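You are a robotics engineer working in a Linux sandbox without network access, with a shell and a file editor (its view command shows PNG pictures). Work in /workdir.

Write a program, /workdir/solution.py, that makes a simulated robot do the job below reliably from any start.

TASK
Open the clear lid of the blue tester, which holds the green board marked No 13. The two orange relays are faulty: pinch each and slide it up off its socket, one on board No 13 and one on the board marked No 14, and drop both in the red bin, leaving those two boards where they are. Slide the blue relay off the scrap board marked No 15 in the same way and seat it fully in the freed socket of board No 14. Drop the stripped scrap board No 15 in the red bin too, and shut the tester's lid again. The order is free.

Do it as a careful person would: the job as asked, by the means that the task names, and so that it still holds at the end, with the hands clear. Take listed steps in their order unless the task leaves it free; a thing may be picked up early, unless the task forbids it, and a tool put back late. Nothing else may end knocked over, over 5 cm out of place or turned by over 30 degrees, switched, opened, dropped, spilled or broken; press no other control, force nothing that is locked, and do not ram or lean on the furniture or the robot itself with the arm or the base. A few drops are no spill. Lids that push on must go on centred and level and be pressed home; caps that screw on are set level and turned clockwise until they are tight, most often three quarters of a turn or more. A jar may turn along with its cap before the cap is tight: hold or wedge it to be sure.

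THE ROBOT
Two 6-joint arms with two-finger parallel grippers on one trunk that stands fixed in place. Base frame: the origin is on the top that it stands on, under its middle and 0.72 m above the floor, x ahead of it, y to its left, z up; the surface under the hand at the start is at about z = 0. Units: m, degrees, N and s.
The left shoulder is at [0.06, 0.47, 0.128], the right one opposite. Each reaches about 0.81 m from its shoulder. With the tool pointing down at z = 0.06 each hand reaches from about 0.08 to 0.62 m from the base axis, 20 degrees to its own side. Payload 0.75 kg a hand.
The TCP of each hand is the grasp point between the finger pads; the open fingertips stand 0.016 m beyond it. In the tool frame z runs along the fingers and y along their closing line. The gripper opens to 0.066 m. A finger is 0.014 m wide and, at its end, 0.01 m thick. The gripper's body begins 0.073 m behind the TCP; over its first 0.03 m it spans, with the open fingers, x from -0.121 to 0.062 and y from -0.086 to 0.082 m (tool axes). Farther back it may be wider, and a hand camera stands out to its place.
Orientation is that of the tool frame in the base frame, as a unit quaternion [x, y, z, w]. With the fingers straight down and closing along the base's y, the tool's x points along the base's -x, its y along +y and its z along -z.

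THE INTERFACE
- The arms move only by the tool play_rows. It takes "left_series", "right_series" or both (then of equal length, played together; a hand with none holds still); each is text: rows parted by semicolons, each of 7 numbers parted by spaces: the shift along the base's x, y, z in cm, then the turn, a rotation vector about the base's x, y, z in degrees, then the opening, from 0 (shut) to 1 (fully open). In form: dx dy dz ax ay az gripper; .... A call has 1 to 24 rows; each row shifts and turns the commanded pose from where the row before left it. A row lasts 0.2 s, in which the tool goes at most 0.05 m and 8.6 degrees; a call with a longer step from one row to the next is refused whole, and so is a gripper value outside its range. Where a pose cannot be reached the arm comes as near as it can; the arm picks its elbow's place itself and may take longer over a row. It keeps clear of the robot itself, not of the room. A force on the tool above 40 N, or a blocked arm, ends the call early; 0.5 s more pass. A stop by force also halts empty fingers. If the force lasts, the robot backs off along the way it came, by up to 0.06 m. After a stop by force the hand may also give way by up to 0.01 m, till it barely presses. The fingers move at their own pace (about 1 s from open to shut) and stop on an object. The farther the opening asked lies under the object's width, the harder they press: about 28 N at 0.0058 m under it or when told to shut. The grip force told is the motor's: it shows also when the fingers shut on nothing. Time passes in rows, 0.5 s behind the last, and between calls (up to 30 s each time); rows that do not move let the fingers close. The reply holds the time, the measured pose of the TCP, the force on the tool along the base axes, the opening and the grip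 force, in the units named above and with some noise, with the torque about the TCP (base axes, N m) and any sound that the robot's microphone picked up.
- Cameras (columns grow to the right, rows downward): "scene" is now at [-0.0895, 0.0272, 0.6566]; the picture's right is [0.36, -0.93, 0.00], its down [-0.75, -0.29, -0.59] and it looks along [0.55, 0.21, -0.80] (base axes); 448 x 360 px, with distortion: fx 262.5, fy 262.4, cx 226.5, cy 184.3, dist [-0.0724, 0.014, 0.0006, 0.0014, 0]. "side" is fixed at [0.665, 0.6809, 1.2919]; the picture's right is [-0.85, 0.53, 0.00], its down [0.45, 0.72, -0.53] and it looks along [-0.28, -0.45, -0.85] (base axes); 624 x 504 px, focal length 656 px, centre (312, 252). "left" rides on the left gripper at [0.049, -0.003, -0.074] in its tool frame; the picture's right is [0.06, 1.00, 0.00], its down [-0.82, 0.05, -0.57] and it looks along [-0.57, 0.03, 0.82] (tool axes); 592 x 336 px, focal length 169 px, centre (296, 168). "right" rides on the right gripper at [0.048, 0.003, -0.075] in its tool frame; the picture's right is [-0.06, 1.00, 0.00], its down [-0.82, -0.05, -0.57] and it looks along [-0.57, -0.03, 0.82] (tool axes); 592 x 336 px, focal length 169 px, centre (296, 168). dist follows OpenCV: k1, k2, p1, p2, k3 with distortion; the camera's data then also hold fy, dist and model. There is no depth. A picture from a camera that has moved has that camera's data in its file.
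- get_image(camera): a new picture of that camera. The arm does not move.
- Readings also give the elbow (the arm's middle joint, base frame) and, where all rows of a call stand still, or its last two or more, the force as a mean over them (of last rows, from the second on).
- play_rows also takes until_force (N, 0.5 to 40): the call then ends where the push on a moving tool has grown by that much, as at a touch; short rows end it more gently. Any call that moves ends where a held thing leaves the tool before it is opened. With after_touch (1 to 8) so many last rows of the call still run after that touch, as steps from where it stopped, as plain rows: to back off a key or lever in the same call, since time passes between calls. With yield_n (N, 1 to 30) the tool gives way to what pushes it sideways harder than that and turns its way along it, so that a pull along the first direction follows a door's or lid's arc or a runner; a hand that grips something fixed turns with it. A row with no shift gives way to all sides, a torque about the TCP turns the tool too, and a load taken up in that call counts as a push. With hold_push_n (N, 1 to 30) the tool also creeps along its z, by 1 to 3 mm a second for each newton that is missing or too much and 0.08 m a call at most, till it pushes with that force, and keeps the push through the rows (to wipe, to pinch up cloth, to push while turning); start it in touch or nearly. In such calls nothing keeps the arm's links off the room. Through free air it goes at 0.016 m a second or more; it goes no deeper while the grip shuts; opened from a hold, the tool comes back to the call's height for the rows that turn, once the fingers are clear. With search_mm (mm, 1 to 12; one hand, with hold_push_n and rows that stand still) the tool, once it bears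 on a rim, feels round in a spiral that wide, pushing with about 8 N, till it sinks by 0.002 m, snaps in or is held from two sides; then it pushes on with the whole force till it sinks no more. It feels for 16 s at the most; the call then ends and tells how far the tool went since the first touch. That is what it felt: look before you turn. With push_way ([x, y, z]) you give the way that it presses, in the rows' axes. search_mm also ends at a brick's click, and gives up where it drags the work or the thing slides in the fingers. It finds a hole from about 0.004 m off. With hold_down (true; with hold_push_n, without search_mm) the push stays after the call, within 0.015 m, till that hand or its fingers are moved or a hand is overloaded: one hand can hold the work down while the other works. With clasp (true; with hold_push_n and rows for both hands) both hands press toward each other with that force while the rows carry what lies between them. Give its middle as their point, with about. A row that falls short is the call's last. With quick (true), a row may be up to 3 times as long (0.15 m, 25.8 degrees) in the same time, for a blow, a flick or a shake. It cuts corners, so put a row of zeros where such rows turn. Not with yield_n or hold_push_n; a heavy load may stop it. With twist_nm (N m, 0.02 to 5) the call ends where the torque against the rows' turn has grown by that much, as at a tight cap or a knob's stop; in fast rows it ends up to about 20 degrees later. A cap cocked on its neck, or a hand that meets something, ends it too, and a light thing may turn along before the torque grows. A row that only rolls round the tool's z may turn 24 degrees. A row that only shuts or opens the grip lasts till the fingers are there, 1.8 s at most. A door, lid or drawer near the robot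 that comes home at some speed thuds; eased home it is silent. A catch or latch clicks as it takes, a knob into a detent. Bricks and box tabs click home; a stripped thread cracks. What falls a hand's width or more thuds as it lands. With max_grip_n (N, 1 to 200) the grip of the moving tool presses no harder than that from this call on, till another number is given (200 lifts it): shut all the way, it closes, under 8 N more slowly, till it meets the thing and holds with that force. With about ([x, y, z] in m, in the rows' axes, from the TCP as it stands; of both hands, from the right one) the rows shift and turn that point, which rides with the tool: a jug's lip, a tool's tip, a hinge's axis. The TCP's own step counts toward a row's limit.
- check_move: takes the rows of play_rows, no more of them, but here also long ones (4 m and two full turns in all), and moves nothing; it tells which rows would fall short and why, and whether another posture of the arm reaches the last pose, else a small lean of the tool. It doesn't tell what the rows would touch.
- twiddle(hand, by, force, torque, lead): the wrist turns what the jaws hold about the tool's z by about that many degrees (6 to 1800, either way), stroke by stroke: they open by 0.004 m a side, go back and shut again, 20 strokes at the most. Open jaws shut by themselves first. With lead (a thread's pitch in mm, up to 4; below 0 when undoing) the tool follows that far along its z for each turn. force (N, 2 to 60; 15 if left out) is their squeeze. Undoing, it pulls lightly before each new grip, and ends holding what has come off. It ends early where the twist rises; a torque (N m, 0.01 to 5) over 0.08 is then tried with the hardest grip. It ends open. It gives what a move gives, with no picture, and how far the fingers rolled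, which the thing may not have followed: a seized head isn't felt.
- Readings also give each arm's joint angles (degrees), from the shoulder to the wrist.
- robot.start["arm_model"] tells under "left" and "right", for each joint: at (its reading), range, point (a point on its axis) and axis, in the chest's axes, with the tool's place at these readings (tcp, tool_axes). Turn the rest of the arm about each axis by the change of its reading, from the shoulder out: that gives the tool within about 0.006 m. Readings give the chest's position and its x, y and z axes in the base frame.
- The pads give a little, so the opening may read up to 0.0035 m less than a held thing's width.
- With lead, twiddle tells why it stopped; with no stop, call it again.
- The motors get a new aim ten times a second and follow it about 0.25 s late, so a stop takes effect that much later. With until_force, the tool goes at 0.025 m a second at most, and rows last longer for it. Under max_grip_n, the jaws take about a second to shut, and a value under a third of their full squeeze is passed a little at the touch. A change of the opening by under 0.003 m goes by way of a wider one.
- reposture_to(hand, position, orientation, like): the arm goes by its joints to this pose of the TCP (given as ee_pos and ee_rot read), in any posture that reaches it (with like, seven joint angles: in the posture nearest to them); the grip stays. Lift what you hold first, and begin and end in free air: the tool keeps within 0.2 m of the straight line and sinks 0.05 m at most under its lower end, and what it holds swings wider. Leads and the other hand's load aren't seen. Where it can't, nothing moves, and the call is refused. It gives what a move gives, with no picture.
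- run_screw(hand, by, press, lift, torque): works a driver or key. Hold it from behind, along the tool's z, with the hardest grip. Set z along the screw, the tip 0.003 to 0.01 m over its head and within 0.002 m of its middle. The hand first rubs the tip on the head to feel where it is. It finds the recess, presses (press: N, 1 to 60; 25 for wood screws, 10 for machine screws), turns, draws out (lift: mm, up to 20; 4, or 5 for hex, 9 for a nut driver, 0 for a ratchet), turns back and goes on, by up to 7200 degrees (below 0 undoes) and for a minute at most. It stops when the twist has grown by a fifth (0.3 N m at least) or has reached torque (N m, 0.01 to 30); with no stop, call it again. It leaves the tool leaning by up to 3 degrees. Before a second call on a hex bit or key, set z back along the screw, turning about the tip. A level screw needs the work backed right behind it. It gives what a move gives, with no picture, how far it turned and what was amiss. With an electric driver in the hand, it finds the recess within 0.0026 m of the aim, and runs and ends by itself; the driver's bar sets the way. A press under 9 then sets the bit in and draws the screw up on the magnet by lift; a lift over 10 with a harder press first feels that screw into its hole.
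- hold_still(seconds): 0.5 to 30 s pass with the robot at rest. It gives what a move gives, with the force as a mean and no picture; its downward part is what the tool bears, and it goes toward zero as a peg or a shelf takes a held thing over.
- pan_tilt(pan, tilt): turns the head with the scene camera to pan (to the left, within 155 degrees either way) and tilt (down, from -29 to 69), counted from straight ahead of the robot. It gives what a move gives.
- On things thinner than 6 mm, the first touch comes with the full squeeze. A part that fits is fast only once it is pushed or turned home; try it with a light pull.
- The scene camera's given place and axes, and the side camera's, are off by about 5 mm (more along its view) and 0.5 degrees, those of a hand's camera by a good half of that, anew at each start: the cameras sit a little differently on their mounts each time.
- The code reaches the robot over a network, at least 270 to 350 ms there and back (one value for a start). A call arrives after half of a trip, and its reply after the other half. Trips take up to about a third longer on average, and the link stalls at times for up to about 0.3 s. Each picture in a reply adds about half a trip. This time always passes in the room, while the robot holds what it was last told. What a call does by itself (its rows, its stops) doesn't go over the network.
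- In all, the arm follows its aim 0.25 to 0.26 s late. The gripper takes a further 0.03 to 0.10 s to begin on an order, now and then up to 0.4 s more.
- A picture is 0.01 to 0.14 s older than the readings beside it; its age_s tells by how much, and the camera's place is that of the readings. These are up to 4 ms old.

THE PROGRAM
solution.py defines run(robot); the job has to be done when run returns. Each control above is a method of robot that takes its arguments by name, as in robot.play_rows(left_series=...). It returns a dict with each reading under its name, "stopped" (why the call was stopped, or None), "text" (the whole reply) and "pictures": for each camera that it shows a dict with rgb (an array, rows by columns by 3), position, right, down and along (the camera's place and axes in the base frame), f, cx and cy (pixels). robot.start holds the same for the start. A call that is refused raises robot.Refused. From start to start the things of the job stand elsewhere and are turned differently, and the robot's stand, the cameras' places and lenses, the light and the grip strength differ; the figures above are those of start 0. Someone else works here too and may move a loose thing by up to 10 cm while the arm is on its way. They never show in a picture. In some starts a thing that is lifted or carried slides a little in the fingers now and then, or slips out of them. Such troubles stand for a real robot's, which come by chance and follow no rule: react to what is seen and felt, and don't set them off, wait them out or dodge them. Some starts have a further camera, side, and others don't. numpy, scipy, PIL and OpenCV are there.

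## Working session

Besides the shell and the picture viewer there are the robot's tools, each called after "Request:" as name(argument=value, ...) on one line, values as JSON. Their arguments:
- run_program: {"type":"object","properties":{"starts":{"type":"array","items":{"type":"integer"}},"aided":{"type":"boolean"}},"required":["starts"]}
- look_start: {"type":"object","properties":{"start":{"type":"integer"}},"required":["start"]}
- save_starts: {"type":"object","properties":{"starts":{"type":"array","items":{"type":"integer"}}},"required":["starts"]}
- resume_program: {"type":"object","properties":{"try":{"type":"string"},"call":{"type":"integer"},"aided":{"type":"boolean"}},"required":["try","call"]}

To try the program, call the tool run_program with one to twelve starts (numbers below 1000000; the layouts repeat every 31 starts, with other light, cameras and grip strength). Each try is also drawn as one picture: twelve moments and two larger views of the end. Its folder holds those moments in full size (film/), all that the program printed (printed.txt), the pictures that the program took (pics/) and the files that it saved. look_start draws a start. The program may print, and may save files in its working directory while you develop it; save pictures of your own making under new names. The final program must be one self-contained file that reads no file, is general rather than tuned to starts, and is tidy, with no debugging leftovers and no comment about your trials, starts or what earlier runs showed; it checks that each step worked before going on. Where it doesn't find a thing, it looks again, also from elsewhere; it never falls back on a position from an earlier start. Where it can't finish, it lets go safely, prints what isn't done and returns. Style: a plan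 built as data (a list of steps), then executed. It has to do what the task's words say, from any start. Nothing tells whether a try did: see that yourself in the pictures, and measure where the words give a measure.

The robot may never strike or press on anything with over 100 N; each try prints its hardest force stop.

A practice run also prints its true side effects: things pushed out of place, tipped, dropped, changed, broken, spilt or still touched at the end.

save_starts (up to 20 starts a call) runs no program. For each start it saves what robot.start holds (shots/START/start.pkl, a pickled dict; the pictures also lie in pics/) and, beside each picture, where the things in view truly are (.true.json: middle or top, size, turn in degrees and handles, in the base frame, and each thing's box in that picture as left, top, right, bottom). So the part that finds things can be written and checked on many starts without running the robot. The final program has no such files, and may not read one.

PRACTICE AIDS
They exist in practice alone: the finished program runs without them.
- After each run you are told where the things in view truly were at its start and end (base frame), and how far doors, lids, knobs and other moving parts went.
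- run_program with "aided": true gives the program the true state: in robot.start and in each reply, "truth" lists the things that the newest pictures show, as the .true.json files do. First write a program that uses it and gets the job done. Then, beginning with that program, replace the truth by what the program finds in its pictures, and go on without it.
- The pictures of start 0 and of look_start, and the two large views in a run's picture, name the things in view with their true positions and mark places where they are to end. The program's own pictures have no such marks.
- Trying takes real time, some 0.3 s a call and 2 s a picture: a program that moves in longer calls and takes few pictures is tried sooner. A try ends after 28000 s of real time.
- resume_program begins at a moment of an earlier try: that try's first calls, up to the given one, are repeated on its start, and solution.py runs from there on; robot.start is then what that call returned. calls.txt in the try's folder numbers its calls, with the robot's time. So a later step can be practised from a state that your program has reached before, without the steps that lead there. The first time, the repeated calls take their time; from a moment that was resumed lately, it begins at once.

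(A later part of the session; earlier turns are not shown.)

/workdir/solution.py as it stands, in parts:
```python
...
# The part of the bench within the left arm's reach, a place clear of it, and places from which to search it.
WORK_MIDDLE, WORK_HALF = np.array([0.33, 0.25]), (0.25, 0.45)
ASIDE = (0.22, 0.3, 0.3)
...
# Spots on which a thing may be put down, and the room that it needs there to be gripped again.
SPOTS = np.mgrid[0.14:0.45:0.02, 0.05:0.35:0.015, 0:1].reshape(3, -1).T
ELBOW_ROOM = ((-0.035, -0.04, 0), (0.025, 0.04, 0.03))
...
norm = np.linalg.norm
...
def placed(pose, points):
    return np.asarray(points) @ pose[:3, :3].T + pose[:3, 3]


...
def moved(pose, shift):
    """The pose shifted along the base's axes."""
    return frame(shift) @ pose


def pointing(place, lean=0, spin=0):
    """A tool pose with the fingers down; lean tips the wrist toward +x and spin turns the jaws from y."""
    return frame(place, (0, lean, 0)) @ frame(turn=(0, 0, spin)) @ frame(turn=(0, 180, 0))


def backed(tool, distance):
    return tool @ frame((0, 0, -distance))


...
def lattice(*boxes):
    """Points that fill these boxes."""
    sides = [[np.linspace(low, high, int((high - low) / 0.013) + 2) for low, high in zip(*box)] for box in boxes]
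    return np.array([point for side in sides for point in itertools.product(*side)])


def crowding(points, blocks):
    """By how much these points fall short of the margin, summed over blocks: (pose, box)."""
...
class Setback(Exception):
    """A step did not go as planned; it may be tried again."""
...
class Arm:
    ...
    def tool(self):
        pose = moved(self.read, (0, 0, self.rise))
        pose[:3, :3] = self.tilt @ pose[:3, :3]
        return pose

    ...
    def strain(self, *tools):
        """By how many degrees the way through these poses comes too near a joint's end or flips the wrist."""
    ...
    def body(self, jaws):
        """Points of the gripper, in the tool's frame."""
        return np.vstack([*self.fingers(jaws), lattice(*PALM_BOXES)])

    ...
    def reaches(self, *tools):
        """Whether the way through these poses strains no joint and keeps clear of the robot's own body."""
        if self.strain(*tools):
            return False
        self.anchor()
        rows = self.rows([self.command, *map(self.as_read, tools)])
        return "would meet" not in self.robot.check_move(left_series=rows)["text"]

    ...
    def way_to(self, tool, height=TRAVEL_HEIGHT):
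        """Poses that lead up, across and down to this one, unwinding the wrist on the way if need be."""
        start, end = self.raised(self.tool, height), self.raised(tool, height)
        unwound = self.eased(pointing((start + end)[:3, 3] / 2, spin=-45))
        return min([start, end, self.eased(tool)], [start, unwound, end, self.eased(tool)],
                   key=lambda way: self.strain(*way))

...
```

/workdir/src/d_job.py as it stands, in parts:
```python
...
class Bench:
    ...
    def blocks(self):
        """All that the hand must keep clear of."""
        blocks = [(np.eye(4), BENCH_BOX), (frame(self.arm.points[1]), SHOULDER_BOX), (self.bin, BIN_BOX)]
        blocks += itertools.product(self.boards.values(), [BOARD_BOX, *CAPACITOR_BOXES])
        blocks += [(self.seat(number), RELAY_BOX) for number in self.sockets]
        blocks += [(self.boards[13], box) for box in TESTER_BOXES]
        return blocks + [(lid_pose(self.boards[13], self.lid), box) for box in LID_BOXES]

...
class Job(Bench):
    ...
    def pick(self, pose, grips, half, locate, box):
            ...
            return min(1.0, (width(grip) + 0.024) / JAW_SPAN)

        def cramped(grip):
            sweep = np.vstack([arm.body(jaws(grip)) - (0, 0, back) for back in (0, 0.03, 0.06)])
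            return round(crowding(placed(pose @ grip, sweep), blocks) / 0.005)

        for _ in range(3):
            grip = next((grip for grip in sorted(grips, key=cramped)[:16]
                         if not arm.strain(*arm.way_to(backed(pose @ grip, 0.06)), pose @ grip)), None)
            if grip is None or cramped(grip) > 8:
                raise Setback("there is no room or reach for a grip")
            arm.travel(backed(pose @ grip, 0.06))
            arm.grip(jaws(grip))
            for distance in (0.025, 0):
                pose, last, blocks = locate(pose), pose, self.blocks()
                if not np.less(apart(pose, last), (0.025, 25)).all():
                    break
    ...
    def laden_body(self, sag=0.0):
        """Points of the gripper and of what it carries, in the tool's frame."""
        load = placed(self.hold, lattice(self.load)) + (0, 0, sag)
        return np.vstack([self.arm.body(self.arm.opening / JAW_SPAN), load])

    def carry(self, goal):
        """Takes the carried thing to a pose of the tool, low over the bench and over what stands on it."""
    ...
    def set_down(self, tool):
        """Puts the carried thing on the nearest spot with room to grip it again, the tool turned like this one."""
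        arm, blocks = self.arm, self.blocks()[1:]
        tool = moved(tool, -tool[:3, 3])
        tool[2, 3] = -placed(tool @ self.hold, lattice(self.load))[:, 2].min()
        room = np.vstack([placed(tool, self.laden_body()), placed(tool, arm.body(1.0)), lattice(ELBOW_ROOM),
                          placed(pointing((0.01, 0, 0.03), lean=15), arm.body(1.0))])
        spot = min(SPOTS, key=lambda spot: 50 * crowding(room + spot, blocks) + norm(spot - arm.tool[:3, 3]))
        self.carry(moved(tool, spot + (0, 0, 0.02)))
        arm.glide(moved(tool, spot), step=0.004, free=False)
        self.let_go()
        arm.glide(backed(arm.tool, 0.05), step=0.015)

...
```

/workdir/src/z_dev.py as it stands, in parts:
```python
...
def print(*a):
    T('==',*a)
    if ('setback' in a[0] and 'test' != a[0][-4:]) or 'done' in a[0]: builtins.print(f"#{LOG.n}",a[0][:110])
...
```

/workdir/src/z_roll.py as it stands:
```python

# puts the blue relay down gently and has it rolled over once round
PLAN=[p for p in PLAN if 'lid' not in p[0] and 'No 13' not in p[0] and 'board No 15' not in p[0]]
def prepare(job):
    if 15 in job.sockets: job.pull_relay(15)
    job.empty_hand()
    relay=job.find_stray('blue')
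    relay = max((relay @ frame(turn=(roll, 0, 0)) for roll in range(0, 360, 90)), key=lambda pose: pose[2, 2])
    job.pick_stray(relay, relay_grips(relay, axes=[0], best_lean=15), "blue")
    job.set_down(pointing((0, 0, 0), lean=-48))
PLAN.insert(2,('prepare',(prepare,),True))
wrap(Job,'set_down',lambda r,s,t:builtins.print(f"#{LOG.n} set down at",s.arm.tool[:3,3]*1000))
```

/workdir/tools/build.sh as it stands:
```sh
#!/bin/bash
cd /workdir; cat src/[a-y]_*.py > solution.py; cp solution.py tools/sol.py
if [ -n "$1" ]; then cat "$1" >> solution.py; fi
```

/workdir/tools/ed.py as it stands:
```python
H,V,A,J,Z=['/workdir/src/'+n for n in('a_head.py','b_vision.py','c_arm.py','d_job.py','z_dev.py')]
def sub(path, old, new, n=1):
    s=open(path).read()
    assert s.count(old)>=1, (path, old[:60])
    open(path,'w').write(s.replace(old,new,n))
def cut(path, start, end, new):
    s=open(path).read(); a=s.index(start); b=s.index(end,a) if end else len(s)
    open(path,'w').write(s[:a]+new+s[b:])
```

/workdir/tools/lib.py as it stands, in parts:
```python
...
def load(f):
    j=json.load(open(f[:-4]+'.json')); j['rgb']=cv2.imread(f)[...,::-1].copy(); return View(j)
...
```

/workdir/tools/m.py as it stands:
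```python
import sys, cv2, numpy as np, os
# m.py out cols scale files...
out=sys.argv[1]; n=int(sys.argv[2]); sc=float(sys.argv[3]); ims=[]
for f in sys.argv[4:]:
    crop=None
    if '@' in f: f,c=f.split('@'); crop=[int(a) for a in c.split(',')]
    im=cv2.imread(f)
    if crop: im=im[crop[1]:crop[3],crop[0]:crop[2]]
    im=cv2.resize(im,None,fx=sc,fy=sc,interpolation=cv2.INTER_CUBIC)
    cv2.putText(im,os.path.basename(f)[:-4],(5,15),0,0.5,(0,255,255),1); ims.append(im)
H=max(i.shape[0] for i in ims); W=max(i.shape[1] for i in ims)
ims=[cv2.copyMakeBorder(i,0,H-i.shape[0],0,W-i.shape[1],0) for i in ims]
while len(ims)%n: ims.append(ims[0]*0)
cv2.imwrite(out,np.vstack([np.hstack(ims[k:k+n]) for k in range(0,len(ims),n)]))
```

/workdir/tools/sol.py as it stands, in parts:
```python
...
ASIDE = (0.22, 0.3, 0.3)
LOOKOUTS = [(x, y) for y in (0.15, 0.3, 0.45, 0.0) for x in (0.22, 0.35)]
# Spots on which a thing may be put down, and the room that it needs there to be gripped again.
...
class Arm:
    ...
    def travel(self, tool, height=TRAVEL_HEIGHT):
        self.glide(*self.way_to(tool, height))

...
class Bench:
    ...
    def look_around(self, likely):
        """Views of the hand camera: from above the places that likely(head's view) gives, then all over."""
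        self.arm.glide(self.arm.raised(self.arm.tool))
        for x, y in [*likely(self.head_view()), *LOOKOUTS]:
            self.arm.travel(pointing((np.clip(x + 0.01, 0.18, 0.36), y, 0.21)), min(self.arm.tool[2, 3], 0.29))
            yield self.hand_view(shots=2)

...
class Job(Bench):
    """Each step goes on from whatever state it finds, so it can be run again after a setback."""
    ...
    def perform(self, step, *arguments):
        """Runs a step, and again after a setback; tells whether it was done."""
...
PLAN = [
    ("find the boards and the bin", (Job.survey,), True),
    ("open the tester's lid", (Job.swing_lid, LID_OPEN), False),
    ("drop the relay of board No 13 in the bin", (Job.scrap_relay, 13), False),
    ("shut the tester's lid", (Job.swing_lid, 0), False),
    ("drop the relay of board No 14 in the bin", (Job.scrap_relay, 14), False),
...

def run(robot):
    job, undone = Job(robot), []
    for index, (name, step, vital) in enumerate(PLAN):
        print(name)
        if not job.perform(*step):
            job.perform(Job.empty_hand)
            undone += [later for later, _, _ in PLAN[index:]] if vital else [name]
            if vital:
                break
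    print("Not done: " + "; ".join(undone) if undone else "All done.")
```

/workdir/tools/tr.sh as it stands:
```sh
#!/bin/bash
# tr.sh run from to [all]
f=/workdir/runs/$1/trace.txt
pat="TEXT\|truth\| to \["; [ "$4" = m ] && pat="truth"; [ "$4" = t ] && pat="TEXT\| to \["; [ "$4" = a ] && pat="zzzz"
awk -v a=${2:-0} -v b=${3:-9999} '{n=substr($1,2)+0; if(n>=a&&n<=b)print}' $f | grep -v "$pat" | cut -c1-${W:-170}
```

```bash
cd /workdir; cat > /tmp/e2.py <<'EOF'
from ed import *
sub(H, 'SPOTS = np.mgrid[0.14:0.45:0.02, 0.05:0.35:0.015, 0:1]', 'SPOTS = np.mgrid[0.12:0.45:0.02, 0.05:0.35:0.015, 0:1]')
sub(H, 'np.array([0.33, 0.25]), (0.25, 0.45)', 'np.array([0.31, 0.25]), (0.27, 0.45)')
cut(J, '        room = np.vstack([placed(tool, self.laden_body()), placed(tool, arm.body(1.0)), lattice(ELBOW_ROOM),', '        self.carry(moved(tool, spot + (0, 0, 0.02)))', '''        floor = lattice(ELBOW_ROOM)
        room = np.vstack([placed(tool, self.laden_body()), placed(tool, arm.body(1.0)),
                          placed(pointing((0.01, 0, 0.03), lean=15), arm.body(1.0))])

        def awkward(spot):
            return 200 * crowding(floor + spot, blocks) + 50 * crowding(room + spot, blocks) + norm(spot - here)

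        spot = next((spot for spot in sorted(SPOTS, key=awkward)[:25]
                     if arm.reaches(*arm.way_to(moved(tool, spot - (0, 0, 0.01))))), None)
        if spot is None:
            raise Setback("there is no spot within reach to put the thing down")
''')
sub(J, '        arm, blocks = self.arm, self.blocks()[1:]\n', '        arm, here, blocks = self.arm, self.arm.tool[:3, 3], self.blocks()[1:]\n')
sub(J, 'if not arm.strain(*arm.way_to(backed(pose @ grip, 0.06)), pose @ grip)), None)', 'if arm.reaches(*arm.way_to(backed(pose @ grip, 0.06)), pose @ grip)), None)')
EOF
tools/py /tmp/e2.py; tools/build.sh src/z_dev.py; cat src/z_roll.py >> solution.py; sed -n '/def set_down/,/def carry_over_bin/p' src/d_job.py; python3 - <<'EOF'
import json,glob
for s in range(31):
    try:
        t=json.load(open(f'/workdir/shots/{s}/pics/000_scene.true.json'))
    except Exception as e:
        g=glob.glob(f'/workdir/shots/{s}/pics/*scene*.true.json'); 
        if not g: continue
        t=json.load(open(g[0]))
    th=t if isinstance(t,list) else t.get('things',t)
    print(s,[ (x['centre'][:2]) for x in th if x['name'] in('tester lid','reject bin')],end=' | ')
EOF
```

```text
    def set_down(self, tool):
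        """Puts the carried thing on the nearest spot with room to grip it again, the tool turned like this one."""
        arm, here, blocks = self.arm, self.arm.tool[:3, 3], self.blocks()[1:]
        tool = moved(tool, -tool[:3, 3])
        tool[2, 3] = -placed(tool @ self.hold, lattice(self.load))[:, 2].min()
        floor = lattice(ELBOW_ROOM)
        room = np.vstack([placed(tool, self.laden_body()), placed(tool, arm.body(1.0)),
                          placed(pointing((0.01, 0, 0.03), lean=15), arm.body(1.0))])

        def awkward(spot):
            return 200 * crowding(floor + spot, blocks) + 50 * crowding(room + spot, blocks) + norm(spot - here)

        spot = next((spot for spot in sorted(SPOTS, key=awkward)[:25]
                     if arm.reaches(*arm.way_to(moved(tool, spot - (0, 0, 0.01))))), None)
        if spot is None:
            raise Setback("there is no spot within reach to put the thing down")
        self.carry(moved(tool, spot + (0, 0, 0.02)))
        arm.glide(moved(tool, spot), step=0.004, free=False)
        self.let_go()
        arm.glide(backed(arm.tool, 0.05), step=0.015)

    def carry_over_bin(self, aim):
0 [[0.386, 0.42], [0.317, -0.035]] | 1 [[0.386, 0.37], [0.335, -0.09]] | 2 [[0.386, 0.37], [0.406, -0.095]] | 3 [[0.386, 0.47], [0.369, 0.017]] | 4 [[0.386, 0.47], [0.416, -0.004]] | 5 [[0.386, 0.42], [0.249, -0.049]] | 6 [[0.386, 0.42], [0.198, -0.067]] | 7 [[0.386, 0.42], [0.221, -0.049]] | 8 [[0.386, 0.47], [0.358, 0.017]] | 9 [[0.386, 0.42], [0.354, -0.062]] | 10 [[0.386, 0.42], [0.252, -0.057]] | 11 [[0.386, 0.42], [0.407, -0.046]] | 12 [[0.386, 0.47], [0.441, -0.016]] | 13 [[0.386, 0.42], [0.235, -0.061]] | 14 [[0.386, 0.37], [0.416, -0.1]] | 15 [[0.386, 0.42], [0.309, -0.065]] | 16 [[0.386, 0.42], [0.355, -0.058]] | 17 [[0.386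, 0.42], [0.293, -0.058]] | 18 [[0.386, 0.42], [0.269, -0.024]] | 19 [[0.386, 0.42], [0.293, -0.057]] | 20 [[0.386, 0.47], [0.336, -0.002]] | 21 [[0.386, 0.42], [0.25, -0.056]] | 22 [[0.386, 0.37], [0.402, -0.097]] | 23 [[0.386, 0.37], [0.376, -0.069]] | 24 [[0.386, 0.42], [0.371, -0.047]] | 25 [[0.386, 0.37], [0.265, -0.102]] | 26 [[0.386, 0.37], [0.262, -0.125]] | 27 [[0.386, 0.47], [0.462, -0.004]] | 28 [[0.386, 0.42], [0.313, -0.055]] | 29 [[0.386, 0.42], [0.393, -0.038]] | 30 [[0.386, 0.42], [0.243, -0.051]] | 
```

Request:
run_program(starts=[13,3,1,27], aided=true)

```text
start 13: the program ran to its end; ended at 494 s after 220 calls; force stops 0; side effects: none; picture: runs/028_start13/film.png
truly, at the start (base frame, m): tester lid middle [0.386, 0.42, 0.089], turned to -0.0 degrees (shut 0.0, open 85.0); relay middle [0.392, 0.472, 0.069], turned -90.0 degrees; reject bin middle [0.235, -0.061, 0.063], turned 91.0 degrees; relay middle [0.222, 0.202, 0.017], turned -90.0 degrees; relay middle [0.382, 0.202, 0.017], turned -90.0 degrees; relay socket of board No 14 top [0.222, 0.202, 0.002], turned -90.0 degrees; circuit board middle [0.38, 0.15, 0.01], turned -90.0 degrees; lid middle [0.43, -0.47, 0.236], turned -90.0 degrees; deionised water bottle middle [0.43, -0.47, 0.122], turned -90.0 degrees; tester start button middle [0.267, 0.385, 0.061], slid to -0.0 (shut 0.0, open 0.004); tester power switch middle [0.267, 0.335, 0.071], turned to 0.0 degrees (shut 0.0, open 90.0); circuit board middle [0.39, 0.42, 0.062], turned -90.0 degrees; board tester middle [0.355, 0.42, 0.035], turned -90.0 degrees; antistatic brush middle [0.27, -0.5, 0.018], turned -90.0 degrees; spare gripper jaw middle [0.26, -0.41, 0.006], turned -90.0 degrees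; circuit board middle [0.435, -0.66, 0.064], turned -90.0 degrees
truly, at the end (base frame, m): tester lid middle [0.386, 0.42, 0.089], turned to -0.0 degrees (shut 0.0, open 85.0); relay middle [0.392, 0.472, 0.069], turned -90.0 degrees; reject bin middle [0.235, -0.061, 0.063], turned 91.0 degrees; relay middle [0.196, -0.084, 0.019], turned -92.0 degrees; relay middle [0.223, 0.202, 0.017], turned -90.0 degrees; relay socket of board No 14 top [0.223, 0.202, 0.002], turned -90.0 degrees; circuit board middle [0.38, 0.148, 0.01], turned -90.0 degrees; lid middle [0.43, -0.47, 0.236], turned -90.0 degrees; tester power switch middle [0.267, 0.335, 0.071], turned to 0.0 degrees (shut 0.0, open 90.0); tester start button middle [0.267, 0.385, 0.061], slid to -0.0 (shut 0.0, open 0.004); deionised water bottle middle [0.43, -0.47, 0.122], turned -90.0 degrees; antistatic brush middle [0.27, -0.5, 0.018], turned -90.0 degrees; circuit board middle [0.39, 0.42, 0.062], turned -90.0 degrees; board tester middle [0.355, 0.42, 0.035], turned -90.0 degrees; spare gripper jaw middle [0.26, -0.41, 0.006], turned -90.0 degrees; circuit board middle [0.221, 0.15, 0.01], turned -90.0 degrees
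truly, parts that move: tester lid turns from 0 (shut) to 85 (open) degrees: -0 at the start, -0 to -0 on the way, -0 at the end; tester start button slides from 0 (shut) to 4 (open) mm: -0 at the start, -0 to -0 on the way, -0 at the end; tester power switch turns from 0 (shut) to 90 (open) degrees: 0 at the start, 0 to 0 on the way, 0 at the end
#59 set down at [119.3 198.3  87.6]
#85 set down at [ 84.3 183.8  67.4]
#115 set down at [ 79.9 184.3  66.7]
#141 set down at [ 83.7 170.1  66. ]
#168 set down at [ 83.2 169.9  66.3]
#220 All done.

start 3: the program ran to its end; ended at 560 s after 253 calls; force stops 0; side effects: none; picture: runs/028_start3/film.png
truly, at the start (base frame, m): tester lid middle [0.386, 0.47, 0.089], turned to -0.0 degrees (shut 0.0, open 85.0); relay middle [0.392, 0.522, 0.069], turned -90.0 degrees; reject bin middle [0.369, 0.017, 0.063], turned -92.0 degrees; relay middle [0.222, 0.252, 0.017], turned -90.0 degrees; relay middle [0.382, 0.252, 0.017], turned -90.0 degrees; relay socket of board No 14 top [0.222, 0.252, 0.002], turned -90.0 degrees; circuit board middle [0.38, 0.2, 0.01], turned -90.0 degrees; lid middle [0.43, -0.42, 0.236], turned -90.0 degrees; deionised water bottle middle [0.43, -0.42, 0.122], turned -90.0 degrees; tester power switch middle [0.267, 0.385, 0.071], turned to 0.0 degrees (shut 0.0, open 90.0); antistatic brush middle [0.27, -0.45, 0.018], turned -90.0 degrees; tester start button middle [0.267, 0.435, 0.061], slid to -0.0 (shut 0.0, open 0.004); circuit board middle [0.435, -0.61, 0.064], turned -90.0 degrees; spare gripper jaw middle [0.26, -0.36, 0.006], turned -90.0 degrees; circuit board middle [0.475, -0.61, 0.064], turned -90.0 degrees; circuit board middle [0.515, -0.61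, 0.064], turned -90.0 degrees
truly, at the end (base frame, m): tester lid middle [0.386, 0.47, 0.089], turned to -0.0 degrees (shut 0.0, open 85.0); relay middle [0.392, 0.522, 0.069], turned -90.0 degrees; reject bin middle [0.369, 0.017, 0.063], turned -92.0 degrees; relay middle [0.318, 0.014, 0.019], turned -93.0 degrees; relay middle [0.223, 0.25, 0.017], turned -90.0 degrees; relay socket of board No 14 top [0.222, 0.251, 0.002], turned -90.0 degrees; circuit board middle [0.38, 0.201, 0.01], turned -90.0 degrees; lid middle [0.43, -0.42, 0.236], turned -90.0 degrees; tester power switch middle [0.267, 0.385, 0.071], turned to 0.0 degrees (shut 0.0, open 90.0); deionised water bottle middle [0.43, -0.42, 0.122], turned -90.0 degrees; tester start button middle [0.267, 0.435, 0.061], slid to -0.0 (shut 0.0, open 0.004); circuit board middle [0.22, 0.199, 0.01], turned -90.0 degrees; antistatic brush middle [0.27, -0.45, 0.018], turned -90.0 degrees; circuit board middle [0.435, -0.61, 0.064], turned -90.0 degrees; circuit board middle [0.39, 0.47, 0.062], turned -90.0 degrees; spare gripper jaw middle [0.26, -0.36, 0.006], turned -90.0 degrees
truly, parts that move: tester lid turns from 0 (shut) to 85 (open) degrees: -0 at the start, -0 to -0 on the way, -0 at the end; tester power switch turns from 0 (shut) to 90 (open) degrees: 0 at the start, 0 to 0 on the way, 0 at the end; tester start button slides from 0 (shut) to 4 (open) mm: -0 at the start, -0 to -0 on the way, -0 at the end
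#63 set down at [121.6 259.4  81.3]
#76   setback: the blue relay is no longer where it was seen
#105 set down at [ 81.9 259.5  66.9]
#141 set down at [ 80.8 259.3  65.4]
#170 set down at [ 77.5 259.6  67. ]
#198 set down at [ 80.3 261.2  68.6]
#253 All done.

start 1: the program ran to its end; ended at 472 s after 214 calls; force stops 0; side effects: none; picture: runs/028_start1/film.png
truly, at the start (base frame, m): tester lid middle [0.386, 0.37, 0.089], turned to -0.0 degrees (shut 0.0, open 85.0); relay middle [0.392, 0.422, 0.069], turned -90.0 degrees; reject bin middle [0.335, -0.09, 0.063], turned 100.0 degrees; relay middle [0.222, 0.152, 0.017], turned -90.0 degrees; relay middle [0.382, 0.152, 0.017], turned -90.0 degrees; relay socket of board No 14 top [0.222, 0.152, 0.002], turned -90.0 degrees; circuit board middle [0.38, 0.1, 0.01], turned -90.0 degrees; lid middle [0.43, -0.52, 0.236], turned -90.0 degrees; deionised water bottle middle [0.43, -0.52, 0.122], turned -90.0 degrees; tester power switch middle [0.267, 0.285, 0.071], turned to 0.0 degrees (shut 0.0, open 90.0); tester start button middle [0.267, 0.335, 0.061], slid to -0.0 (shut 0.0, open 0.004); circuit board middle [0.39, 0.37, 0.062], turned -90.0 degrees; board tester middle [0.355, 0.37, 0.035], turned -90.0 degrees; antistatic brush middle [0.27, -0.55, 0.018], turned -90.0 degrees; spare gripper jaw middle [0.26, -0.46, 0.006], turned -90.0 degrees; stock bin middle [0.315, -0.295, 0.063], turned -90.0 degrees
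truly, at the end (base frame, m): tester lid middle [0.386, 0.37, 0.089], turned to -0.0 degrees (shut 0.0, open 85.0); relay middle [0.392, 0.422, 0.069], turned -90.0 degrees; reject bin middle [0.335, -0.09, 0.063], turned 100.0 degrees; relay middle [0.29, -0.078, 0.02], turned -20.0 degrees; relay middle [0.223, 0.151, 0.017], turned -90.0 degrees; relay socket of board No 14 top [0.222, 0.152, 0.002], turned -90.0 degrees; circuit board middle [0.38, 0.1, 0.01], turned -90.0 degrees; lid middle [0.43, -0.52, 0.236], turned -90.0 degrees; tester power switch middle [0.267, 0.285, 0.071], turned to 0.0 degrees (shut 0.0, open 90.0); tester start button middle [0.267, 0.335, 0.061], slid to -0.0 (shut 0.0, open 0.004); deionised water bottle middle [0.43, -0.52, 0.122], turned -90.0 degrees; circuit board middle [0.39, 0.37, 0.062], turned -90.0 degrees; board tester middle [0.355, 0.37, 0.035], turned -90.0 degrees; antistatic brush middle [0.27, -0.55, 0.018], turned -90.0 degrees; spare gripper jaw middle [0.26, -0.46, 0.006], turned -90.0 degrees; stock bin middle [0.315, -0.295, 0.063], turned -90.0 degrees
truly, parts that move: tester lid turns from 0 (shut) to 85 (open) degrees: -0 at the start, -0 to -0 on the way, -0 at the end; tester power switch turns from 0 (shut) to 90 (open) degrees: 0 at the start, 0 to 0 on the way, 0 at the end; tester start button slides from 0 (shut) to 4 (open) mm: -0 at the start, -0 to -0 on the way, -0 at the end
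#61 set down at [120.  154.4  81.4]
#87 set down at [ 81.9 154.4  70.6]
#119 set down at [ 82.4 154.2  70. ]
#146 set down at [ 81.7 152.1  69.5]
#173 set down at [ 80.8 154.   68.8]
#214 All done.

start 27: the program ran to its end; ended at 581 s after 282 calls; force stops 0; side effects: none; picture: runs/028_start27/film.png
truly, at the start (base frame, m): tester lid middle [0.386, 0.47, 0.089], turned to -0.0 degrees (shut 0.0, open 85.0); relay middle [0.392, 0.522, 0.069], turned -90.0 degrees; reject bin middle [0.462, -0.004, 0.063], turned 94.0 degrees; relay middle [0.222, 0.252, 0.017], turned -90.0 degrees; relay middle [0.382, 0.252, 0.017], turned -90.0 degrees; relay socket of board No 14 top [0.222, 0.252, 0.002], turned -90.0 degrees; circuit board middle [0.38, 0.2, 0.01], turned -90.0 degrees; lid middle [0.43, -0.42, 0.236], turned -90.0 degrees; tester power switch middle [0.267, 0.385, 0.071], turned to 0.0 degrees (shut 0.0, open 90.0); deionised water bottle middle [0.43, -0.42, 0.122], turned -90.0 degrees; tester start button middle [0.267, 0.435, 0.061], slid to -0.0 (shut 0.0, open 0.004); circuit board middle [0.39, 0.47, 0.062], turned -90.0 degrees; antistatic brush middle [0.27, -0.45, 0.018], turned -90.0 degrees; board tester middle [0.355, 0.47, 0.035], turned -90.0 degrees; circuit board middle [0.435, -0.61, 0.064], turned -90.0 degrees; spare gripper jaw middle [0.26, -0.36, 0.006], turned -90.0 degrees
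truly, at the end (base frame, m): tester lid middle [0.386, 0.47, 0.089], turned to -0.0 degrees (shut 0.0, open 85.0); relay middle [0.392, 0.522, 0.069], turned -90.0 degrees; reject bin middle [0.462, -0.004, 0.063], turned 94.0 degrees; relay middle [0.425, -0.018, 0.019], turned -79.0 degrees; relay middle [0.222, 0.252, 0.017], turned -90.0 degrees; relay socket of board No 14 top [0.222, 0.252, 0.002], turned -90.0 degrees; circuit board middle [0.38, 0.2, 0.01], turned -90.0 degrees; lid middle [0.43, -0.42, 0.236], turned -90.0 degrees; tester power switch middle [0.267, 0.385, 0.071], turned to 0.0 degrees (shut 0.0, open 90.0); deionised water bottle middle [0.43, -0.42, 0.122], turned -90.0 degrees; tester start button middle [0.267, 0.435, 0.061], slid to -0.0 (shut 0.0, open 0.004); antistatic brush middle [0.27, -0.45, 0.018], turned -90.0 degrees; circuit board middle [0.22, 0.2, 0.01], turned -90.0 degrees; circuit board middle [0.435, -0.61, 0.064], turned -90.0 degrees; spare gripper jaw middle [0.26, -0.36, 0.006], turned -90.0 degrees; circuit board middle [0.39, 0.47, 0.062], turned -90.0 degrees
truly, parts that move: tester lid turns from 0 (shut) to 85 (open) degrees: -0 at the start, -0 to -0 on the way, -0 at the end; tester power switch turns from 0 (shut) to 90 (open) degrees: 0 at the start, 0 to 0 on the way, 0 at the end; tester start button slides from 0 (shut) to 4 (open) mm: -0 at the start, -0 to -0 on the way, -0 at the end; loader magazine door turns from 0 (shut) to 90 (open) degrees: 0 at the start, 0 to 0 on the way, 0 at the end
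#59 set down at [118.8 258.8  82.2]
#85 set down at [ 81.6 243.3  70.1]
#118 set down at [ 83.3 244.1  69.6]
#132   setback: the blue relay is no longer where it was seen
#170   setback: the blue relay was not found
#207 set down at [ 83.6 259.3  70. ]
#234 set down at [ 80.7 260.5  67.5]
#282 Not done: seat the blue relay on board No 14
```

```bash
cd /workdir; W=200 tools/tr.sh 028_start27 118 190 a | sed 's/relay\[0.392, 0.522[^r]*//; s/relay\[0.425[^r]*//; s/circu.*//' | grep -v "label None"; ls runs/028_start27/pics | sed -n 60,130p | grep png | tr '\n' ' '; grep -n "get_image" runs/028_start27/calls.txt | sed -n 38,60p
```

```text
#118 t259  to [ 83.7 244.   68.9] lean 48 err [-0.4  0.1  0.7][-0.4  0.3  0.1] op 65.1
#120 t263  to [ 83.3 244.2 190. ] lean 48 err [0.3 1.1 0.5][-0.   0.3 -0. ] op 65.1
#121 t263       truth relay[0.132, 0.247, 0.015]-179.0/180 
#122 t267  to [180.  245.3 210. ] lean 0 err [0.5 1.7 0.9][-0.   0.1  0.1] op 65.1
#123 t267       truth relay[0.132, 0.247, 0.015]-179.0/180 
#124 t267       truth relay[0.132, 0.247, 0.015]-179.0/180 
#125 t271  to [130.1 250.  134.8] lean 0 err [ 1.9  1.2 -0.1][0.2 0.1 0.2] op 65.1
#126 t271       truth relay[0.132, 0.247, 0.015]-179.0/180 
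#126 t271     stray [133.8 248.6  19.8][-0.9 -0.7 88.4]
#127 t275  to [128.8 248.6  84.8] lean 0 err [ 1.2  1.8 -1.3][0.1 0.1 0.3] op 65.1
#128 t275       truth relay[0.087, 0.303, 0.015]-180.0/180 
#129 t275 TEXT ['every row is in reach']
#130 t282  to [155.8 248.1  90.1] lean 15 err [ 1.8 -0.   2.2][ 0.  -0.1  0.1] op 65.1
#132 t283       truth relay[0.087, 0.303, 0.015]-180.0/180 
#132 t283     present 0.00
#132 t283 ==   setback: the blue relay is no longer where it was seen
#134 t287  to [173.3 247.8 150.4] lean 15 err [ 1.9 -0.3 -0.3][0.4 0.  0.5] op 65.1
#136 t292  to [223.1 253.2  76.6] lean 0 err [ 1.   1.5 -2.1][ 0.3 -0.   0.5] op 65.1
#137 t292       truth relay[0.087, 0.303, 0.015]-180.0/180 
#137 t292     board 68 [ 0.3 -0.   0. ][-0.1 -0.1 -0.1]
#139 t298  to [224.2 254.5 190. ] lean 0 err [-0.6  1.  -1.8][0.5 0.1 0.2] op 65.1
#140 t298       truth relay[0.087, 0.303, 0.015]-180.0/180 
#141 t301  to [233.6 255.5 210. ] lean 0 err [-0.9 -0.7  2.2][ 0.  -0.2  0. ] op 65.1
#142 t301       truth relay[0.087, 0.303, 0.015]-180.0/180 
#143 t301       truth relay[0.087, 0.303, 0.015]-180.0/180 
#144 t305  to [180.  287.9 210. ] lean 0 err [ 1.3 -1.1 -0.8][0.4 0.1 0.5] op 65.1
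#145 t305       truth relay[0.087, 0.303, 0.015]-180.0/180 
#146 t305       truth relay[0.087, 0.303, 0.015]-180.0/180 
#147 t310  to [230. 150. 210.] lean 0 err [0.6 0.7 1.4][0.1 0.  0.5] op 65.1
#148 t310       truth relay[0.087, 0.303, 0.015]-180.0/180 
#149 t310       truth relay[0.087, 0.303, 0.015]-180.0/180 
#150 t314  to [360. 150. 210.] lean 0 err [-1.7  1.1 -0.3][ 0.3  0.1 -0. ] op 65.1
#151 t314       truth relay[0.087, 0.303, 0.015]-180.0/180 
#152 t314       truth relay[0.087, 0.303, 0.015]-180.0/180 
#153 t319  to [230. 300. 210.] lean 0 err [ 0.6 -1.6  0.1][ 0.  -0.1  0.1] op 65.1
#154 t319       truth relay[0.087, 0.303, 0.015]-180.0/180 
#155 t319       truth relay[0.087, 0.303, 0.015]-180.0/180 
#156 t323  to [360. 300. 210.] lean 0 err [-1.2  0.6  0.3][0.  0.  0.3] op 65.1
#157 t323       truth relay[0.087, 0.303, 0.015]-180.0/180 
#158 t323       truth relay[0.087, 0.303, 0.015]-180.0/180 
#159 t328  to [230. 450. 210.] lean 0 err [-0.6 -0.5 -0.8][0. 0. 0.] op 65.1
#160 t328       truth relay[0.087, 0.303, 0.015]-180.0/180 
#161 t328       truth relay[0.087, 0.303, 0.015]-180.0/180 
#162 t332  to [360. 450. 210.] lean 0 err [-1.3 -0.6  2. ][ 0.1 -0.2  0. ] op 65.1
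#163 t332       truth relay[0.087, 0.303, 0.015]-180.0/180 
#164 t332       truth relay[0.087, 0.303, 0.015]-180.0/180 
#165 t339  to [230.   0. 210.] lean 0 err [1.2 2.2 0.9][-0.1 -0.2  0.5] op 65.1
#166 t339       truth relay[0.087, 0.303, 0.015]-180.0/180 
#167 t339       truth relay[0.087, 0.303, 0.015]-180.0/180 
#168 t343  to [360.   0. 210.] lean 14 err [-0.3 -1.1  1.4][-0.  -0.1  0.3] op 65.1
#169 t343       truth relay[0.087, 0.303, 0.015]-180.0/180 
#170 t343       truth relay[0.087, 0.303, 0.015]-180.0/180 
#170 t343     stray None
#170 t343 ==   setback: the blue relay was not found
#172 t348  to [351.8  11.2 269.4] lean 18 err [  2.5  -3.8 -14.5][1.4 1.  0.1] op 65.1
#173 t349 == see that the blue relay is still seated
#175 t355  to [223.3 253.2  76.6] lean 0 err [-0.2  1.2  0.1][-0. -0. -0.] op 65.1
#176 t355       truth relay[0.087, 0.303, 0.015]-180.0/180 
#176 t355     board 66 [-0.6  0.3  0.1][ 0.   0.2 -0. ]
#178 t363  to [223.7 253.4 190. ] lean 0 err [ 0.   0.6 -2.7][ 0.3  0.1 -0.1] op 65.1
#179 t363       truth relay[0.087, 0.303, 0.015]-180.0/180 
#180 t366  to [233.7 254.  210. ] lean 0 err [-0.   0.9  1.2][-0.1 -0.2  0.2] op 65.1
#181 t366       truth relay[0.087, 0.303, 0.015]-180.0/180 
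#182 t366       truth relay[0.087, 0.303, 0.015]-180.0/180 
#183 t370  to [180.  287.9 210. ] lean 0 err [ 1.8 -0.8 -1.1][0.3 0.2 0.3] op 65.1
#184 t370       truth relay[0.087, 0.303, 0.015]-180.0/180 
#185 t370       truth relay[0.087, 0.303, 0.015]-180.0/180 
#186 t374  to [ 85.4 309.3 200.6] lean 0 err [ 2.5 -1.4  2.8][-0.2 -0.   0.5] op 65.1
#187 t374       truth relay[0.087, 0.303, 0.015]-180.0/180 
#187 t374     stray [ 90.4 303.5  23.6][-3.3 -1.  87.7]
#188 t378  to [ 85.4 303.5 178.6] lean 0 err [-0.3 -0.8  4.1][-0.6 -0.1  0.2] op 65.1
#189 t378       truth relay[0.087, 0.303, 0.015]-180.0/180 
#190 t378 TEXT ['every row is in reach']
091_left.png 093_left.png 111_left.png 114_scene.png 116_left.png 117_left.png 119_left.png 120_left.png 123_left.png 125_left.png 130_left.png 132_left.png 148_scene.png 150_left.png 151_left.png 153_left.png 155_left.png 160_left.png 165_left.png 169_scene.png 171_left.png 172_left.png 174_left.png 175_left.png 177_left.png 178_left.png 180_left.png 181_left.png 184_left.png 185_left.png 187_left.png 188_left.png 190_left.png 191_left.png 194_left.png 195_left.png 121:121 263.0 s get_image
123:123 267.3 s get_image
124:124 267.8 s get_image
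126:126 271.3 s get_image
128:128 275.4 s get_image
132:132 283.1 s get_image
137:137 292.1 s get_image
140:140 298.6 s get_image
142:142 301.4 s get_image
143:143 301.9 s get_image
145:145 305.3 s get_image
146:146 305.7 s get_image
148:148 310.0 s get_image
149:149 310.4 s get_image
151:151 314.1 s get_image
152:152 314.6 s get_image
154:154 319.1 s get_image
155:155 319.6 s get_image
157:157 323.8 s get_image
158:158 324.2 s get_image
160:160 328.3 s get_image
161:161 328.8 s get_image
163:163 332.6 s get_image
```

```bash
cd /workdir; ls runs/028_start27/pics/*left.png | awk -F/ '{print $4}' | tr '\n' ' '; grep -c get_image runs/028_start27/calls.txt; grep get_image runs/028_start27/calls.txt | awk '{print NR":"$1}' | sed -n 44,60p | tr '\n' ' '
```

```text
000_left.png 006_left.png 007_left.png 013_left.png 014_left.png 018_left.png 019_left.png 020_left.png 027_left.png 030_left.png 038_left.png 044_left.png 049_left.png 051_left.png 058_left.png 061_left.png 069_left.png 081_left.png 082_left.png 085_left.png 091_left.png 093_left.png 111_left.png 116_left.png 117_left.png 119_left.png 120_left.png 123_left.png 125_left.png 130_left.png 132_left.png 150_left.png 151_left.png 153_left.png 155_left.png 160_left.png 165_left.png 171_left.png 172_left.png 174_left.png 175_left.png 177_left.png 178_left.png 180_left.png 181_left.png 184_left.png 185_left.png 187_left.png 188_left.png 190_left.png 191_left.png 194_left.png 195_left.png 197_left.png 198_left.png 200_left.png 201_left.png 208_left.png 213_left.png 214_left.png 216_left.png 217_left.png 219_left.png 221_left.png 226_left.png 228_left.png 246_left.png 247_left.png 249_left.png 251_left.png 255_left.png 258_left.png 275_left.png 276_left.png 278_left.png 280_left.png 285_left.png 288_left.png 296_left.png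 298_left.png 301_left.png 303_left.png 305_left.png 307_left.png 309_left.png 311_left.png 319_left.png 98
44:137 45:140 46:142 47:143 48:145 49:146 50:148 51:149 52:151 53:152 54:154 55:155 56:157 57:158 58:160 59:161 60:163 
```

```bash
cd /workdir; P=runs/028_start27/pics; tools/py tools/m.py view/a.png 2 1 $P/174_left.png $P/177_left.png $P/216_left.png $P/219_left.png
```

```text
(no output)
```

View /workdir/view/a.png

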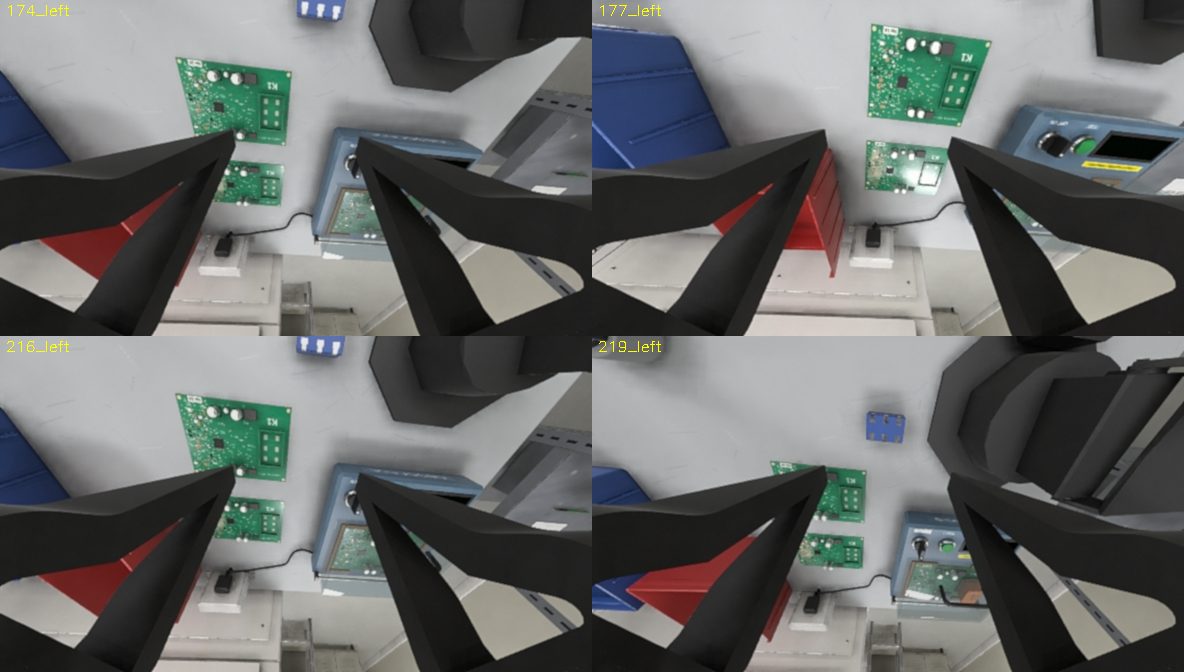

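```bash
cd /workdir; cat > /tmp/e3.py <<'EOF'
from ed import *
sub(J, '''            self.arm.travel(pointing((np.clip(x + 0.01, 0.18, 0.36), y, 0.21)), min(self.arm.tool[2, 3], 0.29))
''', '''            nearest = 0.18 if abs(y - self.arm.points[0, 1]) < 0.15 else 0.11
            self.arm.travel(pointing((np.clip(x + 0.01, nearest, 0.36), y, 0.21)), min(self.arm.tool[2, 3], 0.29))
''')
sub(H, 'LOOKOUTS = [(x, y) for y in (0.15, 0.3, 0.45, 0.0) for x in (0.22, 0.35)]', 'LOOKOUTS = [(x, y) for y in (0.15, 0.3, 0.45, 0.0) for x in (0.22, 0.35)] + [(0.1, 0.12), (0.1, 0.28)]')
cut(J, 'def run(robot):', None, '''def run(robot):
    job, undone = Job(robot), {}
    for index, (name, step, vital) in enumerate(PLAN):
        print(name)
        if job.perform(*step):
            undone.pop(step, None)
            continue
        job.perform(Job.empty_hand)
        for name, step, _ in PLAN[index:] if vital else [PLAN[index]]:
            undone.setdefault(step, name)
        if vital:
            break
    print("Not done: " + "; ".join(undone.values()) if undone else "All done.")
''')
EOF
tools/py /tmp/e3.py; grep -n "REL" runs/025_start*/printed.txt | cut -c1-200
```

```text
runs/025_start0/printed.txt:1:#53 REL 0.73 z0.19 [0.38, 0.114, 0.01]-94.0/0 [0.22, 0.15, 0.01]-90.0/0
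runs/025_start0/printed.txt:2:#81 REL 0.38 z0.19 [0.413, 0.054, 0.079]-96.0/74 [0.22, 0.15, 0.01]-90.0/0
runs/025_start1/printed.txt:1:#55 REL 0.86 z0.18 [0.355, 0.071, 0.01]-79.0/0 [0.22, 0.1, 0.01]-90.0/0
runs/025_start1/printed.txt:2:#87 REL 0.39 z0.22 [0.349, -0.092, 0.05]-80.0/28 [0.22, 0.1, 0.01]-90.0/0
runs/025_start10/printed.txt:1:#54 REL 0.98 z0.19 [0.372, 0.11, 0.01]-108.0/0 [0.22, 0.15, 0.01]-90.0/0
runs/025_start10/printed.txt:2:#82 REL 0.87 z0.19 [0.392, 0.091, 0.01]-113.0/0 [0.22, 0.15, 0.01]-90.0/0
runs/025_start10/printed.txt:3:#110 REL 0.72 z0.19 [0.307, 0.061, 0.052]179.0/48 [0.219, 0.152, 0.01]-90.0/0
runs/025_start11/printed.txt:1:#54 REL 0.89 z0.19 [0.411, 0.116, 0.01]-105.0/0 [0.22, 0.15, 0.01]-90.0/0
runs/025_start11/printed.txt:2:#82 REL 0.79 z0.19 [0.44, 0.107, 0.01]-105.0/0 [0.22, 0.15, 0.01]-90.0/0
runs/025_start11/printed.txt:3:#111 REL 0.06 z0.20 [0.396, -0.031, 0.036]164.0/23 [0.22, 0.15, 0.01]-90.0/0
runs/025_start3/printed.txt:2:#84 REL 0.85 z0.19 [0.381, 0.174, 0.01]-95.0/0 [0.219, 0.2, 0.01]-90.0/0
runs/025_start3/printed.txt:4:#136 REL 0.77 z0.19 [0.385, 0.168, 0.01]-93.0/0 [0.219, 0.2, 0.01]-90.0/0
runs/025_start3/printed.txt:5:#164 REL 0.93 z0.19 [0.402, 0.176, 0.01]-91.0/0 [0.219, 0.2, 0.01]-90.0/0
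runs/025_start4/printed.txt:1:#55 REL 0.49 z0.19 [0.379, 0.138, 0.01]-174.0/0 [0.22, 0.2, 0.01]-90.0/0
runs/025_start4/printed.txt:2:#83 REL 0.26 z0.19 [0.408, -0.014, 0.027]-177.0/177 [0.22, 0.2, 0.01]-90.0/0
runs/025_start7/printed.txt:1:#54 REL 0.82 z0.18 [0.332, 0.078, 0.011]-105.0/1 [0.22, 0.15, 0.01]-90.0/0
runs/025_start7/printed.txt:2:#83 REL 0.36 z0.19 [0.337, 0.078, 0.011]-107.0/1 [0.22, 0.15, 0.01]-90.0/0
runs/025_start7/printed.txt:3:#112 REL 0.84 z0.20 [0.326, 0.079, 0.011]-108.0/2 [0.22, 0.15, 0.01]-90.0/0
runs/025_start8/printed.txt:1:#57 REL 0.22 z0.19 [0.306, 0.117, 0.06]-176.0/71 [0.22, 0.2, 0.01]-90.0/0
```

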